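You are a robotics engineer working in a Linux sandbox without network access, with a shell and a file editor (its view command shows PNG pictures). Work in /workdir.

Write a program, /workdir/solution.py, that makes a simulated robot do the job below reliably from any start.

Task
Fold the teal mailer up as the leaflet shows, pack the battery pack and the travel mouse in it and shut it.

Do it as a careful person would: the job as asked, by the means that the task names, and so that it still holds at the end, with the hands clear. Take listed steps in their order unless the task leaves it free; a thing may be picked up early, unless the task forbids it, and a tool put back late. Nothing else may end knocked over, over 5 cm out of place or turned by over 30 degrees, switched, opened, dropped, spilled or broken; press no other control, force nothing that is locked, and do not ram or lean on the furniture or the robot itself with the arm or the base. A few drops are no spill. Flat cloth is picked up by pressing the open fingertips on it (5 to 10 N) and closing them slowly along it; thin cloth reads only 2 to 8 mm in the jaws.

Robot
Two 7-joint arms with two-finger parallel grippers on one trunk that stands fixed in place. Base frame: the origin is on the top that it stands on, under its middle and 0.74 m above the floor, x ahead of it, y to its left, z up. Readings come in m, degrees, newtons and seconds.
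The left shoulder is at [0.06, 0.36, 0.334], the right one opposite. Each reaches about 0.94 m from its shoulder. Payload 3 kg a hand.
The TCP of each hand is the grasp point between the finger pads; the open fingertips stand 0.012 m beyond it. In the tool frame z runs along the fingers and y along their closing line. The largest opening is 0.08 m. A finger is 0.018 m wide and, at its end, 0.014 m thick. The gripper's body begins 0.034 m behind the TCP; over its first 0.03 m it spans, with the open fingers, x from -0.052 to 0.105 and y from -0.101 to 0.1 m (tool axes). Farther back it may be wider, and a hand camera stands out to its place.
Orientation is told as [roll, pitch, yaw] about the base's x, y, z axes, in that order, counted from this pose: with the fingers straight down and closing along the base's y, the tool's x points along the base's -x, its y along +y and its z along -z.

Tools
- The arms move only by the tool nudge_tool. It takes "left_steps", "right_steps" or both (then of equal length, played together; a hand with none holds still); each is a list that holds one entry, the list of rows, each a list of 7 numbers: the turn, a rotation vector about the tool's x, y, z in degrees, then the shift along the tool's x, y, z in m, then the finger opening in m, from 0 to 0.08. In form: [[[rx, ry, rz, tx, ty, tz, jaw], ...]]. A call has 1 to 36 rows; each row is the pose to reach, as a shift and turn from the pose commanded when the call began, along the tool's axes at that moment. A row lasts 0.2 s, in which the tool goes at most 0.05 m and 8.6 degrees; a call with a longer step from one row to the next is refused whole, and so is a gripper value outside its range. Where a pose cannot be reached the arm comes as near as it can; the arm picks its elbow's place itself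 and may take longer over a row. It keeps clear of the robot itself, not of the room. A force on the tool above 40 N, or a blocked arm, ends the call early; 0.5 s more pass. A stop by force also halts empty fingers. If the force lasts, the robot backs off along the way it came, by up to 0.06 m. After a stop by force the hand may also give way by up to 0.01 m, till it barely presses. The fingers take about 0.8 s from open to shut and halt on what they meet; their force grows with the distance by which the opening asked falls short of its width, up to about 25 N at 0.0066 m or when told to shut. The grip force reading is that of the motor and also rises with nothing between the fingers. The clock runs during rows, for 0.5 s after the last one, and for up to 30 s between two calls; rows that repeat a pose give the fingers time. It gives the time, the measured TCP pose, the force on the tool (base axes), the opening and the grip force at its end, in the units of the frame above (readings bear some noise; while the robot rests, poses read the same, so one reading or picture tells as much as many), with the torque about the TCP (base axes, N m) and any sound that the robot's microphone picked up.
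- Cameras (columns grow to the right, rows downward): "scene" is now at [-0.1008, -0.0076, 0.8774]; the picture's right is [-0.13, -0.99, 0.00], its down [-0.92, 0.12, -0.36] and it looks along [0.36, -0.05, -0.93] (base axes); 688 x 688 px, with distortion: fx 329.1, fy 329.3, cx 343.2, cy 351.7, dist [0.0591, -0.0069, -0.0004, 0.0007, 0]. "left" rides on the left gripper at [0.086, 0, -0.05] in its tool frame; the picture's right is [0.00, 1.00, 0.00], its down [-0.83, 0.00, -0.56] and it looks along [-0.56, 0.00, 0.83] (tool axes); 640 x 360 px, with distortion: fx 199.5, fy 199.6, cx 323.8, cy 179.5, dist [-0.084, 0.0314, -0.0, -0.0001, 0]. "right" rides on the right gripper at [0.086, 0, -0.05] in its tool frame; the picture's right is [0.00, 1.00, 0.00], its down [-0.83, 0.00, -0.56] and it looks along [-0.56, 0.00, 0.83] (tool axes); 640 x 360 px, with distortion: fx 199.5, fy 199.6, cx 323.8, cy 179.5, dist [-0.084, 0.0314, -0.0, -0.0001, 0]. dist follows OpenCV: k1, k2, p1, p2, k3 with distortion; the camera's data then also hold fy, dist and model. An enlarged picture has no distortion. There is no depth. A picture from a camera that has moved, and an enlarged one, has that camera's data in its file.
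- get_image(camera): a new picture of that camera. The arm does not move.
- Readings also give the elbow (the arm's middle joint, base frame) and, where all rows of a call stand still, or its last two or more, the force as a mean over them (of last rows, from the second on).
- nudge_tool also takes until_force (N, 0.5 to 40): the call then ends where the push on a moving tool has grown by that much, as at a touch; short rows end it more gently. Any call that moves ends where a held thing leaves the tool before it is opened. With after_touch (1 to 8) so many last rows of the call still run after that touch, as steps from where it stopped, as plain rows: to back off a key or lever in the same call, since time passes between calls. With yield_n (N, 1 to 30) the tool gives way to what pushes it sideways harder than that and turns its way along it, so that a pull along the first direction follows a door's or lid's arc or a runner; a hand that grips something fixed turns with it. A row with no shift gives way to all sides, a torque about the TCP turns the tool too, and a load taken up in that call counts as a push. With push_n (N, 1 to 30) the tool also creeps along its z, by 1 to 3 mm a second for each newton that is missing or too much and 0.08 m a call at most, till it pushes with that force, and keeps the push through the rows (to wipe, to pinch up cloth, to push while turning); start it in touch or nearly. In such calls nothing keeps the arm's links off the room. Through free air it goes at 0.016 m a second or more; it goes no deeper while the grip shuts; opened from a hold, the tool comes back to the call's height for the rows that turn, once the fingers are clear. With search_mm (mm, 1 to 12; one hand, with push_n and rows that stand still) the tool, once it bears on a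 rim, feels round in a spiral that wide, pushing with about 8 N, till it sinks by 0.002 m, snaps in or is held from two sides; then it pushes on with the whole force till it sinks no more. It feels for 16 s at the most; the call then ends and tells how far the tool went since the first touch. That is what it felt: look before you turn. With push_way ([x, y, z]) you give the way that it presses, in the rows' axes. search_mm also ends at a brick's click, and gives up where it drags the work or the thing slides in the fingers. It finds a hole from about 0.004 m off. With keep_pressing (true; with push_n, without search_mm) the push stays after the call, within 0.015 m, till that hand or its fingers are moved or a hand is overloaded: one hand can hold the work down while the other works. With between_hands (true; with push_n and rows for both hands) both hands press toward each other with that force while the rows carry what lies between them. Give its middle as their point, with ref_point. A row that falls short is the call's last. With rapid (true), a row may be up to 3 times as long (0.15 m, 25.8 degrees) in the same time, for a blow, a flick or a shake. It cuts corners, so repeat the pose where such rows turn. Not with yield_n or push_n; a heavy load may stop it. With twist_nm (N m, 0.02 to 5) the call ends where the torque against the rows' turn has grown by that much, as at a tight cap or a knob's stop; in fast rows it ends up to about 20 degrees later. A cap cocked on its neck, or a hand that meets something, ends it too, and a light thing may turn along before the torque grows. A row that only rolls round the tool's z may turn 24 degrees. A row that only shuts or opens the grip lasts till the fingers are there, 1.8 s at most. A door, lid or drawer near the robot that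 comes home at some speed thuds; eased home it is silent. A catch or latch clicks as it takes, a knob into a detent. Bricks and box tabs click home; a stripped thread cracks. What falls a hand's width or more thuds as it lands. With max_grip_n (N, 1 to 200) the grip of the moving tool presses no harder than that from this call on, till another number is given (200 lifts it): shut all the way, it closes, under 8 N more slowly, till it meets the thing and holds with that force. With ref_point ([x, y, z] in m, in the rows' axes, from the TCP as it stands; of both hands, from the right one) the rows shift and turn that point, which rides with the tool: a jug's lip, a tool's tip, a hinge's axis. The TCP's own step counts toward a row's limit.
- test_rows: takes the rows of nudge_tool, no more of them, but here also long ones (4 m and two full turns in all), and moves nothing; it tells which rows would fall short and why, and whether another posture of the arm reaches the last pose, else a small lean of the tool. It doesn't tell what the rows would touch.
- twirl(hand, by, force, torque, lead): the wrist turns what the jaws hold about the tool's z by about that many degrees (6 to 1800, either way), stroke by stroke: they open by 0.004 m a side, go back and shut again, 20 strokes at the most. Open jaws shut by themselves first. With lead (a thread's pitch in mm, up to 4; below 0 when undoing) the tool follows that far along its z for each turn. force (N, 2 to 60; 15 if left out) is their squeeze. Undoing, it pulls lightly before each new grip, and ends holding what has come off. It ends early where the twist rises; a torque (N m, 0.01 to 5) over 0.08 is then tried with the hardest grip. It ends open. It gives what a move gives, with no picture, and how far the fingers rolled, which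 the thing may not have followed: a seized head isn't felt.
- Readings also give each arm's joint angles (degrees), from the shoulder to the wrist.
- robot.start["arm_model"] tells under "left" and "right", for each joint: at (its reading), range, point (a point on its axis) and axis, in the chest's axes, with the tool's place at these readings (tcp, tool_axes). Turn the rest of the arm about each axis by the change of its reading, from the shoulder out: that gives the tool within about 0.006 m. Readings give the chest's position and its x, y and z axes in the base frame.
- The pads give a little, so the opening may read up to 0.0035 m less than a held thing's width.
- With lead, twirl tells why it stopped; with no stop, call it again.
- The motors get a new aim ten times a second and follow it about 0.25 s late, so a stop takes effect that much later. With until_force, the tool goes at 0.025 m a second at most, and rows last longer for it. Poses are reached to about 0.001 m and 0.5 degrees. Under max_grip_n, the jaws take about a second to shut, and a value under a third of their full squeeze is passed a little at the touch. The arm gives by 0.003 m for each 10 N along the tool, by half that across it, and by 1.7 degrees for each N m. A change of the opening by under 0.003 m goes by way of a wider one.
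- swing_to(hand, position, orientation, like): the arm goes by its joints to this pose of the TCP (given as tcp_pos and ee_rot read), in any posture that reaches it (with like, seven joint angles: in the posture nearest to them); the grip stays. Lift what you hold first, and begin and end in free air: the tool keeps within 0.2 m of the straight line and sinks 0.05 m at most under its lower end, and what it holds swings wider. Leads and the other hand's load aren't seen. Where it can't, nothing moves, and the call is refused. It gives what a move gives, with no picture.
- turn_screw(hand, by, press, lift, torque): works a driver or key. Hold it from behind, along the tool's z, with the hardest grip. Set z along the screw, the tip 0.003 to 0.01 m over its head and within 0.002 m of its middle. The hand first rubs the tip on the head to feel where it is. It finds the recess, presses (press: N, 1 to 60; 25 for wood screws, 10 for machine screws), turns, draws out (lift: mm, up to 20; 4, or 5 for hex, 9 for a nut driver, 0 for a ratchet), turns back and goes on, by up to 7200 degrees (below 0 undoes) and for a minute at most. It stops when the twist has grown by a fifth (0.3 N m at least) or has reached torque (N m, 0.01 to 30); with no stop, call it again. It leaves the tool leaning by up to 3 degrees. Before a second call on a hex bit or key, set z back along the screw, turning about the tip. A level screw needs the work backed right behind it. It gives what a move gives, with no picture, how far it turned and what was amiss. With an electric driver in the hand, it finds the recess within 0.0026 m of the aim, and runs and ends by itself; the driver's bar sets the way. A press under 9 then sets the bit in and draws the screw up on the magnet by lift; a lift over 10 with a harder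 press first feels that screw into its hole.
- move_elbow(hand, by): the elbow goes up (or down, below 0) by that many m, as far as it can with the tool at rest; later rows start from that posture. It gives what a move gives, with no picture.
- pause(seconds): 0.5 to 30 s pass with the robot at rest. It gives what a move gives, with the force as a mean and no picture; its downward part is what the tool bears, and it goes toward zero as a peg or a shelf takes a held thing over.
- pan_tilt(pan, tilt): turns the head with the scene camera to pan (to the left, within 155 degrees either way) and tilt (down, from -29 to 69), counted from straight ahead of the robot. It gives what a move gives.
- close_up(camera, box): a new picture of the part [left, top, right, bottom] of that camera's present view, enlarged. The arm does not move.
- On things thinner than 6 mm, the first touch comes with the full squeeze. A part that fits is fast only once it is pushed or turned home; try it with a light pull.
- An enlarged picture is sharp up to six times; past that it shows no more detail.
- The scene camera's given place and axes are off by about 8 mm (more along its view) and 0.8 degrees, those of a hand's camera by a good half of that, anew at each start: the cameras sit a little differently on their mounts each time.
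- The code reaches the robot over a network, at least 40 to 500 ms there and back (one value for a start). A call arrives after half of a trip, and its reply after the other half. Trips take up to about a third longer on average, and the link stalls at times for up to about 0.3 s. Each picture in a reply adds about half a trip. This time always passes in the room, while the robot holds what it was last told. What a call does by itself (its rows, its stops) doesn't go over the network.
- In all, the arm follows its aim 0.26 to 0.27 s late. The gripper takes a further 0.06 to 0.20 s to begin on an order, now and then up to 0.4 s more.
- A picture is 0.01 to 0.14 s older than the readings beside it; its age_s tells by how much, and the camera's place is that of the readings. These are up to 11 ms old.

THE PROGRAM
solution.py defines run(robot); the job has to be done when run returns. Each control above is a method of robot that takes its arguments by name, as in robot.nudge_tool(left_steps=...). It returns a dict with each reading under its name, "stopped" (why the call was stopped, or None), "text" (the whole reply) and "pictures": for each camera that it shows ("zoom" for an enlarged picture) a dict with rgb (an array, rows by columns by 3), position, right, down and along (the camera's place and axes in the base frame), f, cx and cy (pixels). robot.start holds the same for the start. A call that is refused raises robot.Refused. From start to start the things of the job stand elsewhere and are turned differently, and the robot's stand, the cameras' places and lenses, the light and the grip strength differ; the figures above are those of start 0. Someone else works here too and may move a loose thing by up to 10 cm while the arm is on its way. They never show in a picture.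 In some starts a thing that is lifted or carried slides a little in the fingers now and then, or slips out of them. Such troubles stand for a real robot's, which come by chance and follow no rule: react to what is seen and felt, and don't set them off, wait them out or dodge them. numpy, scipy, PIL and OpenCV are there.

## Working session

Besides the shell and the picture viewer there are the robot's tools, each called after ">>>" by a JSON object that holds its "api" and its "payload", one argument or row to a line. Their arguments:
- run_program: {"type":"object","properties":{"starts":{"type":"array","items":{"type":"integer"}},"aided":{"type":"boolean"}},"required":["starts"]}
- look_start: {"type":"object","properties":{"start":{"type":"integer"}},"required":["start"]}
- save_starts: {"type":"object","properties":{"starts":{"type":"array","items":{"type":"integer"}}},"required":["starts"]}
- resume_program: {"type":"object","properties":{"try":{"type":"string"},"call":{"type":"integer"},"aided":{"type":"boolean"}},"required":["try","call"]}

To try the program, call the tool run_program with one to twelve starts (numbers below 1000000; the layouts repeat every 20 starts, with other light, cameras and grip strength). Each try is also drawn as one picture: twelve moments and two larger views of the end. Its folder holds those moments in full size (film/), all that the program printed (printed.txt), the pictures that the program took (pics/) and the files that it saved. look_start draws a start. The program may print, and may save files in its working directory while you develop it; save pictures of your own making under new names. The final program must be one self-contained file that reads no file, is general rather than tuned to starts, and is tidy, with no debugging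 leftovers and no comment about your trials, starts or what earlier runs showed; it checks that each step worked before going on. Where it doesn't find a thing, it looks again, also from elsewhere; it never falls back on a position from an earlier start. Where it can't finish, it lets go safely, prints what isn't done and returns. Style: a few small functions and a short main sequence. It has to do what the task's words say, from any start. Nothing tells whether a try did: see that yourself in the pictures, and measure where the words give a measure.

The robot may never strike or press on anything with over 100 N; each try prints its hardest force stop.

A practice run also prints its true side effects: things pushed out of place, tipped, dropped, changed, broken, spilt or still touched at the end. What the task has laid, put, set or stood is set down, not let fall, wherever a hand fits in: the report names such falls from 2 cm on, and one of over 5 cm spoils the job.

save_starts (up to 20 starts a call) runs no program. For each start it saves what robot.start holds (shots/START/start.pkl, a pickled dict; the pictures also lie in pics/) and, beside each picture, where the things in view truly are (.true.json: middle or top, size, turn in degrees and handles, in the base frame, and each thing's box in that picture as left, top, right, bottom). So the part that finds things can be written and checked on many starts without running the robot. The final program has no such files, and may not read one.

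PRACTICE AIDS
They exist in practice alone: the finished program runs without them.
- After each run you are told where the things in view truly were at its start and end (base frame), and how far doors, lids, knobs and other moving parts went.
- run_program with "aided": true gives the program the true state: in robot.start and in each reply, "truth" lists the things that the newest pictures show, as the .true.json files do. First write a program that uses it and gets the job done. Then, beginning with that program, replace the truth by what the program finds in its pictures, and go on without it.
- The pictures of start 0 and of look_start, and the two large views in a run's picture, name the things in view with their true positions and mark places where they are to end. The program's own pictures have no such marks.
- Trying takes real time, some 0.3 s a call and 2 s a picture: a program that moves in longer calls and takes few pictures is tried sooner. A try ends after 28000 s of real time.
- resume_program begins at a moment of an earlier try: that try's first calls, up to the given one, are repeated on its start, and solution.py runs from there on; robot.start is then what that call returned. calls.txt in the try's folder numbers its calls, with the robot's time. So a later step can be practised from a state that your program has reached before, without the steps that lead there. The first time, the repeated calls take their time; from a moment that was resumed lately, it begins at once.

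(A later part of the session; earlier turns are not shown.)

```bash
cd /workdir; cat dev/steps.py
```

```text
def work_place(table, hand=None):
    """Where the mailer is worked on: the end for that hand turned forward, the flat lid over the edge or short of it."""
    side = side_of(hand) if hand else 0
    if hand and not table.free_edge:
        return Frame((table.edge - 0.28, -0.02 * side), -90 - 35 * side)
    return Frame((min(table.edge - 0.072, 0.38 if hand else 0.40), 0.065 * side), -90 - 35 * side)


def landing(pose):
    """The way straight down to just above a pose, slowing as it gets near."""
    return [shifted(pose, Z * height * MM) for height in (70, 48, 33, 23, 16, 11, 7, 4)]


def raised(hand, pose, by):
    """A pose higher up, moved away from the arm's base as far as the elbow needs it."""
    away = (pose[0] - pose[1][:, 2] * 0.21 - SHOULDER[hand]) * (1, 1, 0)
    return shifted(pose, Z * by + unit(away) * max(0.0, NEAREST + 0.015 - np.linalg.norm(away)))


def bring(rig, hand, pose, start=np.zeros(3)):
    """Take a hand from wherever it is to just above a pose, coming in from the side if asked."""
    rig.swing(hand, raised(hand, shifted(pose, start), HOVER))
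    rig.go(hand, *landing(pose))


def withdraw(rig, *hands, height=0.16):
    rig.move({h: [shifted(rig.pose(h), Z * 0.02), raised(h, rig.pose(h), max(0.02, height - rig.pose(h)[0][2]))]
              for h in hands})


def hold_down(rig, hand, newtons=25, draw=np.zeros(3)):
    """Bear down on what is just below, draw it aside if asked, and stay pressing."""
    rig.push(hand, -Z, 8, 1.2)
    rig.go(hand, *[shifted(rig.aim(hand), draw * min(1, row / 4)) for row in range(7)],
           push_way=-Z, push_n=newtons, keep_pressing=True)


def on_flap(crease, out, angle, reach):
    """The point of a flap's outer face that far from its crease, with the flap raised by that angle."""
    along, outward = out * cos(angle) + Z * sin(angle), out * sin(angle) - Z * cos(angle)
    return crease + (Z * CARD / 2 + along * reach + outward * CARD / 2) * MM


class Flap:
    """A short flap that lies flat, and where the shut fingertips go, by its angle, to fold it."""

    def __init__(self, crease, out, length, aside, camera=1, lean=12):
        self.crease, self.out, self.length, self.aside, self.lean = crease, out, length, aside, lean
        self.upright, self.toe = axes(Z, camera * out), (-camera * HALF_WIDE, 0, TIP)

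    def at_edge(self, at, gap=0.0):
        R = leaning(self.upright, (self.aside, np.interp(at, [4, 9], [0, 16])), (self.out, np.interp(at, [8, 20], [0, self.lean])))
        return (*placed(on_flap(self.crease, self.out, at, self.length + gap), R, self.toe), 0.0)

    def under(self, at, lowest=4.6, aside=8, lean=None):
        lean = self.lean if lean is None else lean
        R = leaning(self.upright, (self.aside, np.interp(at, [20, 50], [0, aside])), (self.out, lean))
        edge = on_flap(self.crease, self.out, at, self.length)
        overlap = min(np.interp(at, [25, 50], [7, 11]), edge[2] / MM - lowest) * MM
        toe = edge - (Z * cos(lean) + self.out * sin(lean)) * overlap
        if at >= 90 - lean:
            toe = on_flap(self.crease, self.out, at, self.length - 11)
        return (*placed(toe, R, self.toe), 0.0)


def lever_up(rig, hand, flap, first, last, lowest):
    """Feel for a flap's edge with the side of the fingers, and raise it from one angle to another."""
    start = flap.under(first, lowest, aside=0)
    rig.go(hand, shifted(start, flap.out * 0.008), shifted(start, flap.out * 0.003), step=0.003)
    rig.push(hand, -flap.out, 5, 1.6)
    trace('push', rig, hand)
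    slip = rig.aim(hand)[0] - start[0]
    way = [shifted(flap.under(at, lowest, aside=0), slip) for at in range(first + 2, last + 2, 2)]
    rig.go(hand, *way, push_way=-flap.out, push_n=5)
    trace('levered', rig, hand); peek(rig, hand)
    return slip


def lift_overhang(rig, hand, flap):
    """Raise a flap whose edge sticks out beyond the table."""
    rig.go(hand, *landing(shifted(flap.under(0), flap.out * 0.008)))
    lever_up(rig, hand, flap, 0, 20, -7)


def lift_from_table(rig, hand, flap, newtons):
    """Raise a flap's edge by friction till its crease takes a set, then get the fingertips under it."""
    height = 1.6 * MM
    rig.go(hand, *landing(flap.at_edge(0, 12)))
    rig.go(hand, shifted(flap.at_edge(0, 12), Z * height), shifted(flap.at_edge(0, 8), Z * height), step=0.0015)
    height += 1.1 * MM + TIP - rig.pose(hand)[0][2]
    trace('near', rig, hand)
    rig.go(hand, shifted(flap.at_edge(0, 3), Z * height), step=0.001)
    rig.push(hand, -flap.out, newtons)
    trace('push', rig, hand)
    slip = rig.aim(hand)[0] - flap.at_edge(0)[0]
    angles = (0, 1, 2, 3, *np.arange(4, 9.5, 0.5), 10.5, 12, 14, 16, 18, *range(20, 45, 3))
    rig.go(hand, *[shifted(flap.at_edge(at, -min(at / 15, 0.6)), slip) for at in angles], push_way=-flap.out, push_n=newtons)
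    trace('lifted', rig, hand); peek(rig, hand)
    rig.go(hand, shifted(rig.pose(hand), flap.out * 0.022), shifted(flap.under(16), (flap.out + Z) * 0.008), step=0.008)
    flap.crease = flap.crease + flap.out * (lever_up(rig, hand, flap, 16, 32, 4.6) @ flap.out)


def drag(rig, box, by):
    """Slide the flat blank along by pressing trailing fingers on it; it follows most of the way."""
    spot = max((box.at(0, y, CARD) for y in (45, 165)), key=lambda point: min(point[0], 0.16))
    hand = other(nearer_hand(spot))
    bring(rig, hand, (*standing(spot, leaning(axes(Z, -X), (X, 30))), WIDE_OPEN))
    rig.push(hand, -Z, 6, 1.2)
    rig.go(hand, shifted(rig.aim(hand), by), step=0.003, push_way=-Z, push_n=10)
    trace('dragged', rig, hand)
    withdraw(rig, hand)
    rig.stand_by(hand)


def raise_front_wall(rig, box, hand):
    """Grip the front wall where it sticks out beyond the table and bend it up; tells whether it is held."""
    def grasp(at):
        return by_front_wall(box.side(hand), at)(box)

    below = (*shifted(grasp(37), -Z * 0.021), 0.036)
    rig.swing(hand, shifted(below, Z * HOVER - box.y * 0.02))
    rig.go(hand, shifted(below, Z * 0.04 - box.y * 0.036), shifted(below, -box.y * 0.036), step=0.016)
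    rig.go(hand, below, grasp(37), step=0.008)
    rig.grip(hand, 0.0)
    trace('grip', rig, hand); peek(rig, hand)
    if rig.gap(hand) > 0.0045:     # weak jaws can only shut once the crease has been worked to and fro
        rig.go(hand, *[grasp(at) for at in (*range(41, 78, 4), *range(73, 36, -4))])
        trace('worked', rig, hand); peek(rig, hand)
    if rig.holds(hand, CARD):
        rig.go(hand, *[grasp(at) for at in (*np.linspace(41, 118, 18), *np.linspace(112, 90, 5))])
    trace('upright', rig, hand); peek(rig, hand)
    return rig.holds(hand, CARD)


def lift_front_wall(rig, box, hand):
    """Bend the front wall up on the table, far enough to be gripped, while the other hand holds the floor down."""
    holder, s = other(hand), box.side(hand)
    flap = Flap(box.at(-32 * s, -HALF_DEEP), -box.y, WALL, -s * box.x, camera=-1, lean=3)
    press_floor(rig, box, holder, 78, 28, WIDE_OPEN, lean=24)
    rig.swing(hand, shifted(flap.at_edge(0, 12), Z * HOVER))
    lift_from_table(rig, hand, flap, 12)
    way = [flap.under(at, aside=0, lean=np.interp(at, [55, 105], [3, 18])) for at in np.linspace(38, 112, 14)]
    rig.go(hand, *way)
    trace('folded', rig, hand); peek(rig, holder)
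    rig.go(hand, *way[-3:0:-2])
    withdraw(rig, holder, hand)
    rig.stand_by(holder, hand)


def crease_front_wall(rig, box, hand):
    """Fold the front wall far over and keep it there, so that it springs back to upright."""
    flap = Flap(box.at(32 * box.side(hand), -HALF_DEEP), -box.y, WALL, box.x)
    way = [flap.under(at, aside=0, lean=np.interp(at, [60, 140], [-12, 14])) for at in np.linspace(45, 151, 19)]
    before = shifted(way[0], flap.out * 0.012)
    rig.swing(hand, raised(hand, before, HOVER))
    rig.go(hand, *landing(before)[:4], before, *way)
    trace('folded', rig, hand); peek(rig, hand)
    rig.wait(25)
    rig.go(hand, *way[-3:2:-2], raised(hand, way[4], 0.07))


def take(rig, hand, pose, outside=np.zeros(3)):
    """Grip a wall from above, coming down that far to the side to which it leans; tells whether it is held."""
    above = shifted(pose, outside)
    rig.swing(hand, raised(hand, above, HOVER))
    if rig.go(hand, (*shifted(above, Z * 0.05), 0.075), above, (*pose, 0.06), step=0.016):
        rig.grip(hand, 0.0)
    trace('grip', rig, hand)
    return rig.holds(hand, CARD)


def carry(rig, hand, grasp, box, goal):
    """Take the mailer, gripped by a wall, to a goal; far round it goes clockwise, clear of the robot's mast."""
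    spin = (box.yaw - goal.yaw) % 360
    if 80 < spin < 280:
        stops = [Frame(PIVOT, box.yaw - a) for a in np.linspace(0, spin, 30)]
    else:
        stops = [Frame(box.origin + (goal.origin - box.origin) * part, box.yaw - wrap(spin) * part) for part in (0.25, 0.5, 0.75)]
    lift = 0.012 + np.clip(rig.pose(hand)[0][2] - grasp(box)[0][2], 0, 0.02)
    rig.go(hand, *[shifted(grasp(place), Z * lift) for place in (box, *stops, goal)], step=0.015, carrying=True)
    p, R = rig.aim(hand)
    rig.go(hand, (np.r_[p[:2], grasp(goal)[0][2]], R), step=0.003, until_force=12)
    trace('down', rig, hand)


def by_front_wall(camera, at=90, aside=25, reach=40.5):
    """A grip on the front wall, raised by that angle, with the camera towards that end."""
    def grasp(box):
        along = Z * sin(at) - box.y * cos(at)
        return box.at(aside * camera, -HALF_DEEP - 2 * sin(at), CARD / 2) + along * reach * MM, axes(along, camera * box.x)
    return grasp


def let_go(rig, hand):
    rig.grip(hand, 0.07)
    withdraw(rig, hand)


def fold_front_ear(rig, box, hand):
    """Sweep the standing ear round with the fingertips low down, so that the wall doesn't tip."""
    s = box.side(hand)

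    def toe(at, z=16):
        along, outward = s * box.x * cos(at) + box.y * sin(at), s * box.x * sin(at) - box.y * cos(at)
        R = leaning(axes(Z, outward), (outward, np.interp(at, [20, 100], [-3, 12])))
        point = box.at(s * EAR_CREASE, -HALF_DEEP - 1.5, z + 2) + (along * 34 + outward * CARD / 2) * MM
        return (*placed(point, R, TOE), 0.0)

    before = -box.y * 0.028
    rig.swing(hand, shifted(toe(0, 120), before))
    rig.go(hand, shifted(toe(0, 40), before), step=0.016)
    rig.go(hand, shifted(toe(0), before), *[toe(at) for at in np.linspace(0, 165, 29)], step=0.008)
    trace('peg', rig, hand)
    peek(rig, hand)
    rig.go(hand, *[toe(at) for at in np.linspace(155, 75, 11)], toe(75, 90))


def fold_back_ear(rig, box, hand, overhanging):
    s = box.side(hand)
    flap = Flap(box.at(EAR_CREASE * s, 76), s * box.x, EAR, box.y)
    above = shifted(flap.under(0), flap.out * 0.008 + Z * 0.09)
    if distance(rig.pose(hand)[0], above[0]) > 0.2:
        rig.swing(hand, above)
    rig.go(hand, above)
    if overhanging:
        lift_overhang(rig, hand, flap)
    else:
        lift_from_table(rig, hand, flap, 8)
    way = [flap.under(at) for at in np.linspace(32, 162, 20)]
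    rig.go(hand, *way)
    peek(rig, hand)
    rig.go(hand, *way[-3:6:-2])


def crease_back_wall(rig, box, hand):
    """Turn the back wall up once by its folded ear, so that the lid stays clear of the table."""
    def grasp(at):
        point = box.at(EAR_CREASE * box.side(hand), HALF_DEEP, CARD / 2) + turn(box.x, at) @ (box.y * 40 + Z * 43) * MM
        return point, leaning(axes(Z, -box.y), (box.y, 40 - 0.68 * at))

    if take(rig, hand, grasp(0)):
        rig.go(hand, *[grasp(at) for at in np.linspace(4, 70, 17)])
        trace('back', rig, hand); peek(rig, other(hand))
        rig.go(hand, *[grasp(at) for at in np.linspace(64, 34, 7)])
    let_go(rig, hand)


def scoop_path(box, hand):
    """Where the open hand goes, by the angle of the back wall, with the tuck's edge on its farther pad."""
    s = box.side(hand)
    upright = axes(Z, s * box.x)
    far = np.sign(upright[:, 1] @ box.y)

    def pose(at, jaw=0.07, aside=0.0):
        R = leaning(upright, (s * box.x, aside), (box.y, np.interp(at, [0, 2.1, 7.4, 51.6, 90], [20, 24, 30, 30, 0])))
        depth = np.interp(at, [7.5, 10, 20, 60, 90], [7, 8, 9, 12, 24])
        point = on_flap(box.at(-15 * s, HALF_DEEP), box.y, at, LID_END) + Z * 1.2 * MM
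        return (*placed(point, R, (0, far * jaw / 2, TIP - depth * MM)), jaw)
    return pose


def crease_side_flap(rig, box, hand):
    """While the other hand holds the mailer by a wall, get under the long side flap and bend it up once."""
    holder, s = other(hand), box.side(hand)
    out, length = s * box.x, OUTER + WALL_TOP + INNER

    def toe(at):
        R = leaning(axes(Z, -out), (out, np.interp(at, [50, 95], [45, 35])))
        return (*placed(on_flap(box.at(s * SIDE_CREASE, -6), out, at, length - 12), R, (HALF_WIDE, 0, TIP)), 0.0)

    held, before = rig.aim(holder), shifted(toe(8), out * 0.035)
    rig.swing(hand, shifted(before, Z * HOVER))
    rig.go(hand, *landing(before)[:5], before)
    rig.go(holder, shifted(held, Z * 0.04), step=0.012)
    rig.go(hand, toe(8), step=0.01)
    peek(rig, hand)
    if not rig.go(holder, shifted(held, Z * 0.004), held, step=0.006, until_force=20):
        rig.grip(holder, 0.03)     # the wall has slid down in the jaws, which take it afresh
        rig.go(holder, held, step=0.006)
        rig.grip(holder, 0.0)
    rig.push(holder, -Z, 10, keep_pressing=True)
    peek(rig, hand)
    rig.go(hand, *[toe(at) for at in np.linspace(10, 91, 21)])
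    trace('up', rig, hand); peek(rig, hand)
    rig.go(hand, *[toe(at) for at in np.linspace(85, 35, 7)], shifted(toe(35), out * 0.03), shifted(toe(35), out * 0.03 + Z * 0.09))
    peek(rig, hand)


def press_floor(rig, box, hand, x, y, jaw, lean=0):
    """Hold the blank down with open fingers, the hand leaning towards the lid if asked."""
    bring(rig, hand, (*standing(box.at(x * box.side(hand), y, CARD), leaning(axes(Z, box.y), (box.y, lean))), jaw))
    hold_down(rig, hand)


def on_top(box, hand, x, y, z, camera, forward, outward):
    """The pose that stands one finger on an upright edge, the rest of the hand well out of the way."""
    s = box.side(hand)
    R = leaning(axes(Z, camera * box.y), (-box.y, forward), (s * box.x, outward))
    inner = -np.sign(R[:, 1] @ box.x * s)
    return (*placed(box.at(s * x, y, z), R, (-camera * HALF_WIDE, inner * (WIDE_OPEN + FINGER) / 2, TIP)), WIDE_OPEN)


def raise_lid(rig, box, hand, lying):
    """Scoop the lid up by its far edge, from the angle at which it lies, and grip it; tells whether it is held."""
    path, start = scoop_path(box, hand), 0 if lying < 8 else lying - 5
    bring(rig, hand, shifted(path(start), box.y * 0.008))
    rig.go(hand, shifted(path(start), box.y * 0.008), step=0.003)
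    if start == 0:
        rig.push(hand, -box.y, 5, 2.4)
        slip = rig.aim(hand)[0] - path(0)[0]
        rig.go(hand, *[shifted(path(at), slip) for at in np.linspace(0.5, 7.4, 12)], push_way=-box.y, push_n=5)
        trace('lifted', rig, hand)
    rig.go(hand, *[path(at) for at in np.linspace(max(start, 10.4), 95, 28)])
    rig.go(hand, *[path(95, 0.07 - 0.062 * part, 35 * part) for part in np.linspace(0.1, 1, 10)])
< truncated lines 317-357 >
...(22), out * 0.03)
    rig.swing(hand, shifted(start, Z * HOVER))
    rig.go(hand, shifted(start, Z * 0.06), start, step=0.016)
    rig.go(hand, *[rising(at) for at in np.linspace(22, 90, 18)], step=0.01)
    trace('90', rig, hand); peek(rig, hand)
    rig.go(hand, *[rolling(at) for at in np.linspace(5, 90, 18)])
    trace('over', rig, hand); peek(rig, hand)
    if not rig.go(hand, *[rolling(at) for at in np.linspace(95, 145, 11)]):
        rig.go(hand, rolling(145))
    trace('145', rig, hand); peek(rig, hand)


def by_side_wall(hand, y=-10, z=42):
    return lambda box: (box.at(box.side(hand) * EAR_CREASE, y, z), axes(Z, -box.y))


def pinch_side_wall(rig, box, hand, holder):
    """Pinch the double wall together; leaning the hand outward lifts the tabs over the floor."""
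    out = box.side(hand) * box.x
    middle, upright = by_side_wall(hand, z=41)(box)

    def pinch(jaw, lean):
        R = leaning(upright, (out, lean))
        return (*placed(middle + out * 0.005, R, (0, np.sign(R[:, 1] @ out) * max(jaw, 0.011) / 2, 0)), jaw)

    for lean in (10, 13, 15, 15, 15, 15, 15):
        for way in ([pinch(0.024, 0)] * 4, [pinch(0.018, lean / 2), pinch(0.012, lean), *[pinch(0.0, lean)] * 5]):
            if not rig.go(hand, *way, step=0.003, spin=2.5):
                rig.go(hand, *way[-2:])
            trace('jaw', rig, hand); peek(rig, hand)
            if holder and not rig.bears_down(holder):     # off its ear, the finger would only bend that
                leave_back_ear(rig, box, holder)
                holder = None
        rig.go(hand, *[pinch(0.0, 0)] * 3, spin=3)
        trace('sq', rig, hand); peek(rig, hand)
        if rig.gap(hand) < 0.0115:
            return
    raise Trouble("an inner wall did not come down against its outer wall")


def ease_back_wall(rig, box, holder, by):
    """Let the back wall out a little, so that the side wall's top passes inside it."""
    rig.go(holder, *[shifted(rig.aim(holder), box.y * by * MM * min(1, row / 4)) for row in range(8)],
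           push_way=-Z, push_n=11, keep_pressing=True)
    trace('eased', rig, holder); peek(rig, holder)


def seat_tabs(rig, box, hand, holder=None):
    """Press on the double wall's top with the palm and slacken the pinch, till the tabs click home."""
    p, R = rig.aim(hand)
    rig.go(hand, (p, R, 0.013), (p, R), (p - Z * 0.004, R), step=0.002)
    for slack in (0.0075, 0.0085, 0.0075, 0.009):
        rig.push(hand, -Z, 3, 2.4)
        rig.grip(hand, 0.0)
        trace('palm', rig, hand); peek(rig, hand)
        for jaw in (slack, 0.0125):
            rig.go(hand, *[(*rig.aim(hand), jaw)] * 12, push_way=-Z, push_n=25)
            trace('seat', rig, hand); peek(rig, hand)
        if rig.pose(hand)[0][2] < 0.0287:
            return
        if holder and rig.bears_down(holder):
            rig.push(hand, -Z, 2, 1.0)
            ease_back_wall(rig, box, holder, 2)
    raise Trouble("the tabs of an inner wall did not go into their slots")


def hold_wall_top(rig, box, hand):
    """Go from gripping the finished wall to bearing down on it with one finger."""
    rest = on_top(box, hand, EAR_CREASE, -15, OUTER + CARD, -1, 3, 6)
    rig.go(hand, (*rig.pose(hand), 0.03), (*shifted(rig.pose(hand), Z * 0.055), 0.05), step=0.012)
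    rig.go(hand, shifted(rest, Z * 0.02), shifted(rest, Z * 0.01), shifted(rest, Z * 0.005), step=0.012)
    hold_down(rig, hand, 16)
    trace('top', rig, hand); peek(rig, hand)


def rise(rig, hand, aside):
    """Lift a hand off the mailer, set it upright and take it above the lid without hooking a wing."""
    p, R = rig.pose(hand)
    upright = axes(Z, R[:, 0])
    rig.go(hand, (p + Z * 0.018, R), (p + Z * 0.05 + aside, R), (p + Z * 0.11 + aside, upright),
           (p * (1, 1, 0) + Z * 0.26 + aside, upright), step=0.02)


def leave_back_ear(rig, box, hand):
    rise(rig, hand, box.side(hand) * box.x * 0.025 - box.y * 0.02)
    rig.stand_by(hand)


def hand_room(pose, post):
    """How near the corners of a hand's body and its camera come to an upright axis."""
    corners = pose[0] + np.array([[0, 0.1, -0.07], [0, -0.1, -0.07], [0.1, 0, -0.06]]) @ pose[1].T
    return min(distance(corner, post) for corner in corners)


def least_lean(hand, item, kind, camera):
    """The most upright grasp pose with the camera on that side for which the robot leaves room, and its lean."""
    mast_room = MAST_ROOM[hand != nearer_hand(item.origin)]
    for lean in (0, *range(16, 42, 4)):
        pose = placed(item.at(0, 0, kind.low + 3 * sin(lean)), leaning(axes(Z, camera), (-camera, lean)))
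        wrist = item.origin - camera * 0.21 * sin(lean)
        if (distance(wrist, SHOULDER[hand]) > NEAREST - 0.03 * (lean > 0) and past_mast(SHOULDER[hand], wrist) > mast_room
                and hand_room(pose, SHOULDER[other(hand)]) > BASE_ROOM):
            return pose, lean
    return None, None


def item_grasps(item, kind):
    """The grasps on an item, handiest first; close to a base or to the mast an arm has to lean the hand."""
    found = []
    for hand in HANDS:
        for quarter in range(0, 4, 2 if kind.length > 70 else 1):
            camera = turn(Z, 90 * quarter) @ item.x
            (pose, lean), roll = least_lean(hand, item, kind, camera), wrist_roll(hand, item.origin, camera)
            if pose and -170 < roll < 100 and distance(item.origin, SHOULDER[hand]) < 0.64:
                crowding = max(0.0, 0.15 - hand_room(pose, np.zeros(3)))
                cost = lean + abs(roll) / 6 + 5 * (quarter % 2) + 600 * crowding + 60 * (hand != nearer_hand(item.origin))
                found.append((cost, Grasp(hand, pose, kind.length if quarter % 2 else kind.width, lean)))
    return [grasp for _, grasp in sorted(found, key=lambda entry: entry[0])]


def leave_item(rig, hand):
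    """Open up and go; the swing keeps the elbow in, which a long straight rise near the base would not."""
    rig.grip(hand, WIDE_OPEN)
    rig.go(hand, shifted(rig.aim(hand), -rig.aim(hand)[1][:, 2] * 0.045))
    rig.stand_by(hand)


def way_round(hand, start, goal):
    """An item's way round that arm's base: the places that it passes, and how it is turned at each."""
    base = SHOULDER[hand] * (1, 1, 0)
    further = unit(start - base) * distance(goal, base) - (start - base)
    for part in np.linspace(0, 1, 9):
        R = turn(Z, part * wrap(heading(goal - base) - heading(start - base)))
        yield base + R @ (start - base + further * part ** 0.7), R


def free_spot(hand, kind, table, start, near, keep_off, neighbours, radii=(NEAREST + 0.008,)):
    """A place round that arm's base for an item: near a point, at given distances from others, not past its neighbours."""
    base = SHOULDER[hand] * (1, 1, 0)

    def merit(spot):
        way = list(way_round(hand, start, spot))[3:]
        on_table = 3 * (table.margin(spot) - kind.length * MM / 2 - 0.008)
        room = min(0.012, on_table, *(distance(spot, p) - gap for p, gap in keep_off),
                   *(distance(place, p) - 0.1 for place, _ in way for p in neighbours))
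        return room - 0.02 * distance(spot, near) + 0.2 * distance(spot, base)

    return max((base + turn(Z, side_of(hand) * bearing) @ X * radius
                for bearing in range(-40, 3 if hand == "left" else 27, 2) for radius in radii), key=merit)


def set_down(rig, grasp):
    """Lower the hand to the height at which it took an item, and leave that there."""
    p, R = rig.aim(grasp.hand)
    if rig.holds(grasp.hand, grasp.width):
        rig.go(grasp.hand, (np.r_[p[:2], grasp.pose[0][2] + 0.5 * MM], R), step=0.004, until_force=12)
    trace('shifted', rig, grasp.hand)
    leave_item(rig, grasp.hand)


def shift_item(rig, item, grasp, goal):
    """Move an item low over the table, round the arm's base, to a handier place."""
    held_at = grasp.pose[0] - item.origin + Z * 0.014
    way = [(place + R @ held_at, R @ grasp.pose[1]) for place, R in way_round(grasp.hand, item.origin, goal)]
    rig.go(grasp.hand, *way, step=0.02, carrying=True)
    set_down(rig, grasp)


def lay_in(rig, box, grasp, kind):
    """Set the item that is held by its long sides down in the mailer; if it doesn't go in, on the table again."""
    hand, out = grasp.hand, box.side(grasp.hand) * box.x
    inside = placed(box.at(kind.place, 2, CARD + 9 + kind.low), axes(Z, -box.y))
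    beside = placed(box.at(0, -20, 34 + kind.low) + out * 0.215, inside[1])
    over = shifted(inside, Z * 0.06)
    way = [shifted(grasp.pose, Z * 0.034), beside, shifted(beside, Z * 0.038), shifted(over, -box.y * 0.02), over]
    rig.go(hand, *way, step=0.02, carrying=True)
    if not rig.holds(hand, kind.width):
        return leave_item(rig, hand)
    peek(rig, hand)
    rig.go(hand, shifted(inside, Z * 0.01), inside, step=0.008, until_force=10)
    trace('in', rig, hand)
    if rig.pose(hand)[0][2] > inside[0][2] + 0.008 and rig.holds(hand, kind.width):
        rig.go(hand, *way[::-1], step=0.02)
        return set_down(rig, grasp)
    rig.grip(hand, kind.width * MM + 0.005)
    rig.go(hand, shifted(inside, Z * 0.07), shifted(inside, Z * 0.08 - box.y * 0.03),
           shifted(inside, Z * 0.08 + out * 0.17 - box.y * 0.02), step=0.016)
    rig.stand_by(hand)


def out_from_under_lid(box, hand):
    """The way from a grip on the finished front wall to where the hand is clear of the lid."""
    p, R = by_front_wall(box.side(hand), aside=42, reach=47)(box)
    back = leaning(R, (-box.y, 15))
    return [(p, R, WIDE_OPEN)] + [(p + (Z * up - box.y * away) * MM, back, WIDE_OPEN) for away, up in ((22, 4), (30, 45), (35, 110))]


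def crease_tuck(rig, box, hand, lid, tuck):
    """Grip the tuck's corner from the side, at the angles at which it stands, and twist it forward about its crease."""
    s = box.side(hand)
    hinge = box.at(48 * s, HALF_DEEP + 5, HINGE)

    def holding(lid, tuck, jaw=0.0, away=0.0):
        up = turn(box.x, lid + tuck) @ Z
        wrist = s * box.x * sin(50) + up * cos(50)
        point = hinge + (turn(box.x, lid) @ Z * LID + up * 24 + wrist * away) * MM
        return (*placed(point, axes(wrist, up)), jaw)

    rig.swing(hand, holding(lid, tuck, away=110))
    rig.go(hand, *[holding(lid, tuck, WIDE_OPEN, away) for away in (100, 50, 0)], step=0.014)
    rig.grip(hand, 0.0)
    trace('tuck', rig, hand); peek(rig, hand)
    rig.go(hand, *[holding(-8, at) for at in np.linspace(tuck, 92, 21)], step=0.012)
    trace('twisted', rig, hand); peek(rig, hand)
    rig.go(hand, *[holding(-8, at) for at in np.linspace(85, 48, 7)])
    rig.grip(hand, 0.03)
    rig.go(hand, holding(-8, 48, 0.03, 100), step=0.016)
    peek(rig, hand)


def fold_wing(rig, box, hand):
    """Push the wing round with one finger, then pinch it against the lid with the other behind."""
    s = box.side(hand)
    out = s * box.x
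    R = axes(out * sin(62) + Z * cos(62), Z)
    front = -np.sign(R[:, 1] @ box.y)

    def pushing(at):
        reach, flex = np.interp(at, [0, 70, 100, 170], [34, 42, 34, 27]), np.interp(at, [0, 30, 60, 100], [0, 7, 7, 0])
        x = WING_CREASE + reach * cos(at) + CARD / 2 * sin(at)
        y = HALF_DEEP - reach * sin(at) + CARD / 2 * cos(at) - flex
        pad = y + np.interp(at, [80, 100], [FINGER / MM, 0])
        jaw = max(0.0, np.interp(at, [100, 135], [62, HALF_DEEP + CARD / 2]) - pad) * MM
        return (*placed(box.at(s * x, pad, 128), R, (HALF_WIDE, front * jaw / 2, TIP)), jaw)

    start = shifted(pushing(0), box.y * 0.022)
    rig.swing(hand, shifted(start, out * 0.09 + Z * 0.03))
    rig.go(hand, (*shifted(start, out * 0.07 + Z * 0.02), 0.0), start, step=0.016)
    rig.go(hand, *[pushing(at) for at in np.linspace(0, 90, 16)], step=0.01)
    trace('wing90', rig, hand); peek(rig, hand)
    if not rig.go(hand, *[pushing(at) for at in np.linspace(94, 165, 19)], *[pushing(165)] * 3):
        rig.go(hand, *[pushing(165)] * 4)
    trace('wing170', rig, hand); peek(rig, hand)
    rig.wait(6)
    rig.go(hand, *[pushing(at) for at in np.linspace(156, 98, 7)], shifted(pushing(98), out * 0.1), step=0.016)
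    peek(rig, hand)


def shut_lid(rig, box, hand):
    """Straddle the tuck's crease: one fingertip folds the tuck, the other brings the lid down."""
    holder = other(hand)
    s = box.side(holder)
    hinge = box.at(15 * s, HALF_DEEP + 1, HINGE)

    def on_card(start, angle, reach):
        return start + turn(box.x, angle) @ (Z * reach + box.y * CARD / 2) * MM

    def straddle(lid, tuck, reach=35):
        on_tuck = on_card(hinge + turn(box.x, lid) @ Z * LID * MM, lid + tuck, reach)
        span = on_card(hinge, lid, 57) - on_tuck
        lean = max(np.degrees(np.arctan2(span[2], span @ box.y)), -18)
        jaw = min(np.linalg.norm(span), WIDE_OPEN)
        R = leaning(axes(Z, -s * box.x), (-box.y, lean))
        across = jaw / 2 + np.interp(lid + tuck - lean, [80, 100], [FINGER, 0])
        return (*placed(on_tuck, R, (0, -np.sign(R[:, 1] @ box.y) * across, TIP)), jaw)

    def pressing(lid):
        R = leaning(axes(Z, -s * box.x), (-box.y, np.interp(lid, [66, 90], [14, -6])))
        return (*placed(on_card(hinge, lid, 57), R, (0, np.sign(R[:, 1] @ box.y) * 0.036, TIP)), 0.072)

    rest = (*placed(box.at(s * 88.5, -12, RIM), axes(s * box.x * sin(75) + Z * cos(75), Z), TOE), 0.0)
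    rig.swing(holder, shifted(rest, s * box.x * 0.08 + Z * 0.04))
    rig.go(holder, shifted(rest, s * box.x * 0.04 + Z * 0.015), shifted(rest, Z * 0.01), shifted(rest, Z * 0.004), step=0.01)
    hold_down(rig, holder, 20)
    trace('hold', rig, holder)
    start = shifted(straddle(-8, 44), Z * 0.012)
    rig.swing(hand, shifted(start, Z * 0.07))
    rig.go(hand, shifted(start, Z * 0.06), start, step=0.012)
    peek(rig, holder)
    rig.go(hand, *[straddle(lid, 50 + lid / 6) for lid in np.linspace(0, 48, 17)], step=0.01)
    trace('48', rig, hand); peek(rig, holder)
    rig.go(hand, *[straddle(48 + (tuck - 58) / 18, tuck) for tuck in np.linspace(61, 102, 15)])
    for attempt in tries("the tuck did not pass inside the front wall"):
        fold = 108 + 7 * attempt
        rig.go(hand, straddle(51, fold - 6), *[straddle(51, fold)] * 2, step=0.004)
        trace('113', rig, hand); peek(rig, holder)
        way = [straddle(lid, np.interp(lid, [67, 76], [fold, 100]), np.interp(lid, [52, 67, 76], [35, 31, 22]))
               for lid in np.linspace(52, 76, 16)]
        if rig.go(hand, *way, until_force=11):
            break
    trace('76', rig, hand); peek(rig, holder)
    rig.go(hand, *[pressing(76)] * 3, *[pressing(lid) for lid in (78, 80)], step=0.004)
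    trace('80', rig, hand); peek(rig, holder)
    rig.go(holder, shifted(rig.pose(holder), Z * 0.006), shifted(rig.pose(holder), Z * 0.02 + s * box.x * 0.07), step=0.01)
    rig.go(hand, *[pressing(lid) for lid in np.linspace(82, 88, 4)])
    hold_down(rig, hand, 14, -box.y * 0.004)
    trace('90', rig, hand); peek(rig, holder)
    rig.wait(20)
    rig.go(hand, shifted(rig.pose(hand), Z * 0.03), step=0.004)
    peek(rig, holder)
    withdraw(rig, hand)
```

```bash
cd /workdir; cat dev/job.py
```

```text
def pick(rig, eyes, kind, choose):
    """Take an item, looking at it again from close by; gives its place and the grasp."""
    item, missed = eyes.find(kind), 0
    for _ in tries(f"the {kind.name} could not be taken", 7):
        grasps = choose(item)
        if not grasps:
            raise Trouble(f"the {kind.name} lies out of reach")
        grasp = grasps[missed // 2 % len(grasps)]
        hand, back = grasp.hand, -grasp.pose[1][:, 2]
        rig.swing(hand, shifted(grasp.pose, back * HOVER))
        rig.go(hand, (*shifted(grasp.pose, back * 0.06), WIDE_OPEN), *[shifted(grasp.pose, back * 0.036)] * 3)
        match, close = spot_item(eyes.view(hand), kind, eyes.table)
        twist = wrap(2 * (close.yaw - item.yaw)) / 2
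        note('close', kind, match, close)
        below = match > 0.5 and distance(close.origin, item.origin) < 0.018 and abs(twist) < 15
        if below:
            pose = close.origin + turn(Z, twist) @ (grasp.pose[0] - item.origin), turn(Z, twist) @ grasp.pose[1]
            if rig.go(hand, *[shifted(pose, back * height * MM) for height in (34, 22, 13, 6, 0)]):
                rig.grip(hand, 0.0)
                trace('item', rig, hand)
                if rig.holds(hand, grasp.width):
                    return close, grasp._replace(pose=pose)
            missed += 1
        leave_item(rig, hand)
        item = close if match > 0.7 and not below else eyes.find(kind)


def clear_work_area(rig, eyes):
    """Move aside each item that the blank would sweep as it is turned, or that lies between the arms."""
    box, middles = eyes.mailer.frame(), (PIVOT, X * (eyes.table.edge - 0.26))
    for kind, second in ((BATTERY, MOUSE), (MOUSE, BATTERY)):
        reach = SWEEP + kind.length * MM / 2
        keep_off = [*((middle, reach) for middle in middles), (box.at(-180, 0), 0.1), (box.at(180, 0), 0.1)]
        for attempt in tries(f"the {kind.name} could not be moved aside", 4):
            place = eyes.find(kind).origin
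            if min(distance(place, middle) for middle in middles) > reach - 0.02 * (attempt > 0):
                break
            neighbours = [eyes.find(second).origin]
            item, grasp = pick(rig, eyes, kind, lambda item: item_grasps(item, kind))
            radii = NEAREST + 0.008, np.clip(distance(item.origin, SHOULDER[grasp.hand]), 0.25, 0.315)
            goal = free_spot(grasp.hand, kind, eyes.table, item.origin, item.origin, keep_off, neighbours, radii)
            shift_item(rig, item, grasp, goal)


def slide_blank(rig, eyes):
    """Slide the blank till its front wall sticks out beyond the table or, without such an edge, is clear of the robot."""
    for _ in tries("the blank could not be slid into place", 8):
        box = eyes.look("front wall")
        x, y, _ = box.at(0, -HALF_DEEP)
        if eyes.table.free_edge:
            by, slack, gain = np.array([eyes.table.edge + 0.011 - x, np.clip(y, -0.07, 0.07) - y, 0]), 0.06, 1.3
        else:
            by, slack, gain = np.array([eyes.table.edge - 0.345 - x, -0.02 - y, 0]), 0.028, 1.15
        if -0.03 < by[0] < 0.012 and abs(by[1]) < slack:
            return box
        drag(rig, box, by * min(gain, 0.14 / np.linalg.norm(by)))


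def bend_over_edge(rig, eyes):
    """Bend the front wall up at the table's edge; gives the hand that then holds it."""
    for _ in tries("the front wall could not be gripped"):
        box = slide_blank(rig, eyes)
        hand = nearer_hand(box.at(0, -350))
        if raise_front_wall(rig, box, hand):
            eyes.mailer["front wall"] = 60
            return hand
        let_go(rig, hand)
        rig.stand_by(hand)


def bend_on_table(rig, eyes):
    """Bend the front wall up on the table; gives the hand that is to take it."""
    for _ in tries("the front wall could not be lifted", 5):
        lift_front_wall(rig, slide_blank(rig, eyes), "right")
        eyes.mailer["front wall"] = 60
        eyes.look("front wall")
        if eyes.mailer["front wall"] > 47:
            return "right"


def move_mailer(rig, eyes, hand, camera, goal):
    """Carry the mailer by its front wall, which that hand may be holding already, till it is seen at a goal."""
    grasp = by_front_wall(camera)
    for _ in tries("the mailer could not be carried to its place", 4):
        box = eyes.mailer.frame()
        if rig.holds(hand, CARD) or take(rig, hand, grasp(box), -box.y * 0.028 * cos(eyes.mailer["front wall"])):
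            carry(rig, hand, grasp, box, goal)
            eyes.mailer.put(goal)
        let_go(rig, hand)
        rig.stand_by(hand)
        box = eyes.look("front wall")
        if distance(box.origin, goal.origin) < 0.014 and abs(wrap(box.yaw - goal.yaw)) < 6:
            return


def hold_blank(rig, eyes, hand):
    """Hold the blank down by a side flap or, where that lies too near the arm's base, by the lid."""
    press_floor(rig, eyes.mailer.frame(), hand, *((146, 34) if eyes.table.free_edge else (70, 172)), WIDE_OPEN)


def fold_front_wall(rig, eyes):
    """Bend the front wall up, bring the blank to the work place by it, and crease it to stand upright."""
    hand = bend_over_edge(rig, eyes) if eyes.table.free_edge else bend_on_table(rig, eyes)
    move_mailer(rig, eyes, hand, eyes.mailer.frame().side(hand), work_place(eyes.table, "right"))
    hold_blank(rig, eyes, "left")
    for _ in tries("the front wall did not stay up"):
        crease_front_wall(rig, eyes.mailer.frame(), "right")
        eyes.look("front wall")
        if eyes.mailer["front wall"] > 80:
            return
        hold_down(rig, "left")


def fold_ears(rig, eyes, hand):
    """Fold in the two ears at that hand's end, while the other hand holds the blank down."""
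    mailer, front, back = eyes.mailer, f"{hand} front ear", f"{hand} back ear"
    for _ in tries(f"the {hand} ears did not stay folded", 5):
        if mailer[front] < 76:
            fold_front_ear(rig, mailer.frame(), hand)
            mailer[front] = 86
        if mailer[back] < 76:
            fold_back_ear(rig, mailer.frame(), hand, eyes.table.free_edge)
            mailer[back] = 86
        withdraw(rig, hand)
        rig.stand_by(hand)
        eyes.look(front, back)
        if min(mailer[front], mailer[back]) >= 76:
            return withdraw(rig, other(hand))
        hold_down(rig, other(hand))


def fold_all_ears(rig, eyes):
    fold_ears(rig, eyes, "right")
    rig.stand_by("left")
    eyes.look()
    move_mailer(rig, eyes, "right", 1, work_place(eyes.table, "left"))
    hold_blank(rig, eyes, "right")
    fold_ears(rig, eyes, "left")


def bend_side_flap(rig, eyes, hand):
    """Bend a side flap up far enough to get a finger under it, while the other hand holds the mailer by a wall."""
    name = f"{hand} outer wall"
    for _ in tries(f"the {hand} side flap did not stay raised"):
        crease_side_flap(rig, eyes.mailer.frame(), hand)
        eyes.mailer[name] = 41
        eyes.look(name)
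        if eyes.mailer[name] > 27:
            return


def raise_back_wall(rig, eyes):
    """Raise the back wall with the left hand; the right one ends up keeping it there."""
    for _ in tries("the back wall could not be raised", 4):
        box = eyes.mailer.frame()
        press_floor(rig, box, "right", 187, -8, 0.036)
        if not eyes.table.free_edge and eyes.mailer["back wall"] < 12:
            crease_back_wall(rig, box, "left")
            eyes.mailer["back wall"] = 20
            box = eyes.look("back wall")
        clear = eyes.table.free_edge or eyes.mailer["back wall"] >= 12
        if clear and raise_lid(rig, box, "left", eyes.mailer["back wall"]):
            rig.push("left", -Z, 7, keep_pressing=True)
            rig.go("right", *[shifted(rig.pose("right"), Z * height) for height in (0.01, 0.07)], step=0.016)
            eyes.mailer.expect({"back wall": 92, "lid": 7, "tuck": -8})
            pin_back_wall(rig, eyes.look(), "left")
            eyes.mailer.expect({"back wall": 84, "lid": -5, "tuck": 0, "right back ear": 100})
            eyes.look("back wall")
            if 76 < eyes.mailer["back wall"] < 96:
                return
        let_go(rig, "left")
        leave_back_ear(rig, box, "right")
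        rig.stand_by("left")
        eyes.look("back wall", "lid")


def close_side(rig, eyes, hand, holder=None):
    """Raise a side's outer wall, roll its inner wall over the ears and press the tabs home."""
    roll_side_wall(rig, eyes.mailer.frame(), hand)
    eyes.mailer.expect({f"{hand} outer wall": 90, f"{hand} wall top": 87, f"{hand} inner wall": 58})
    pinch_side_wall(rig, eyes.look(), hand, holder)
    eyes.mailer.expect({f"{hand} wall top": 71, f"{hand} inner wall": 109})
    seat_tabs(rig, eyes.look(), hand, holder)
    eyes.mailer.lock({f"{hand} {panel}": 90 for panel in ("front ear", "back ear", "outer wall", "wall top", "inner wall")})


def build_left_side(rig, eyes):
    for _ in tries("the front wall could not be gripped"):
        if take(rig, "right", by_front_wall(1)(eyes.look())):
            break
        let_go(rig, "right")
    eyes.mailer["front wall"] = 88
    bend_side_flap(rig, eyes, "left")
    if eyes.table.free_edge:
        let_go(rig, "right")
        eyes.look()
    else:
        place = work_place(eyes.table, "left")
        move_mailer(rig, eyes, "right", 1, Frame(place.origin + Y * 0.11, place.yaw))
    raise_back_wall(rig, eyes)
    close_side(rig, eyes, "left", "right")
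    leave_back_ear(rig, eyes.mailer.frame(), "right")


def build_right_side(rig, eyes):
    """The left hand, still at its finished wall, turns the mailer by it and then holds it down."""
    grasp, goal = by_side_wall("left"), work_place(eyes.table)
    eyes.mailer["right back ear"] = 86
    for _ in tries("the mailer could not be carried to its place", 4):
        rig.go("left", (*shifted(rig.pose("left"), Z * 0.008), 0.04))
        box = eyes.look()
        rig.go("left", grasp(box), step=0.012)
        rig.grip("left", 0.0)
        carry(rig, "left", grasp, box, goal)
        eyes.mailer.put(goal)
        box = eyes.look()
        if rig.holds("left", 9.3) and distance(box.origin, goal.origin) < 0.014 and abs(wrap(box.yaw - goal.yaw)) < 6:
            break
    bend_side_flap(rig, eyes, "right")
    hold_wall_top(rig, eyes.mailer.frame(), "left")
    box = eyes.look()
    close_side(rig, eyes, "right")
    eyes.mailer.lock({"front wall": 88, "back wall": 87})
    rise(rig, "left", Y * 0.025)
    rig.stand_by("left")
    rig.go("right", (*shifted(rig.pose("right"), Z * 0.008), 0.03), step=0.012)
    rise(rig, "right", -box.y * 0.005)
    rig.stand_by("right")


def pack(rig, eyes, kind, *waiting):
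    """Put an item in; one that can't be taken upright by its long sides is first shifted beside the mailer."""
    def choose(item):
        grasps = [grasp for grasp in item_grasps(item, kind) if grasp.hand == nearer_hand(item.origin)]
        return [grasp for grasp in grasps if not grasp.lean and grasp.width == kind.width] or grasps

    for _ in tries(f"the {kind.name} could not be packed", 7):
        box = eyes.look()
        if eyes.is_packed(kind):
            return
        neighbours = [eyes.find(second).origin for second in waiting]
        item, grasp = pick(rig, eyes, kind, choose)
        if grasp.lean or grasp.width != kind.width:
            goal = free_spot(grasp.hand, kind, eyes.table, item.origin, box.origin, [(box.origin, 0.21)], neighbours)
            shift_item(rig, item, grasp, goal)
        else:
            lay_in(rig, eyes.look(), grasp, kind)


def fold_lid_flaps(rig, eyes, hand, with_tuck):
    """Fold the wing at that hand's end, after the tuck if asked, while the other hand holds the front wall."""
    holder, wing, mailer = other(hand), f"{hand} wing", eyes.mailer
    for _ in tries(f"the lid's {hand} flaps did not stay folded", 4):
        box = eyes.look("lid", wing, "tuck")
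        tuck_due, wing_due = with_tuck and mailer["tuck"] < 30, mailer[wing] < 87
        if not tuck_due and not wing_due:
            return
        way = out_from_under_lid(box, holder)
        rig.swing(holder, way[-1])
        rig.go(holder, *way[::-1], step=0.012)
        rig.grip(holder, 0.0)
        trace('grip', rig, holder)
        if rig.holds(holder, CARD):
            rig.push(holder, -Z, 12, keep_pressing=True)
            if tuck_due:
                crease_tuck(rig, box, hand, mailer["lid"], mailer["tuck"])
                mailer["tuck"] = 45
            if wing_due:
                fold_wing(rig, box, hand)
                mailer[wing] = 94
            rig.stand_by(hand)
        rig.grip(holder, WIDE_OPEN)
        rig.go(holder, *way, step=0.012)
        rig.stand_by(holder)


def shut(rig, eyes):
    for _ in tries("the lid did not stay shut"):
        shut_lid(rig, eyes.mailer.frame(), "right")
        rig.stand_by(*HANDS)
        eyes.mailer.expect({"lid": 90, "tuck": 88})
        eyes.look("lid")
        if 84 < eyes.mailer["lid"] < 106:
            return


def give_up(rig):
    """Set down what is held, open both hands and take them away."""
    for hand in HANDS:
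        if rig.jaw[hand] == 0 and rig.gap(hand) > 0.02:
            p, R = rig.pose(hand)
            rig.go(hand, (np.r_[p[:2], 0.018], R), step=0.005, until_force=5)
        rig.grip(hand, 0.07)
        rise(rig, hand, np.zeros(3))


STAGES = (("finding the mailer", lambda rig, eyes: eyes.survey()),
          ("clearing the work area", clear_work_area),
          ("the front wall", fold_front_wall),
          ("the ears", fold_all_ears),
          ("the back wall and the left side", build_left_side),
          ("the right side", build_right_side),
          ("packing the battery pack", lambda rig, eyes: pack(rig, eyes, BATTERY, MOUSE)),
          ("packing the travel mouse", lambda rig, eyes: pack(rig, eyes, MOUSE)),
          ("the left wing", lambda rig, eyes: fold_lid_flaps(rig, eyes, "left", False)),
          ("the tuck and the right wing", lambda rig, eyes: fold_lid_flaps(rig, eyes, "right", True)),
          ("shutting the lid", shut))


def run(robot):
    rig = Rig(robot)
    eyes = Eyes(rig)
    for index, (_, stage) in enumerate(STAGES):
        try:
            stage(rig, eyes)
        except (Trouble, robot.Refused) as trouble:
            give_up(rig)
            print(f"Stopped: {trouble}. Not done: {', '.join(name for name, _ in STAGES[index:])}.")
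            return
    print("The mailer is folded, packed and shut.")
```

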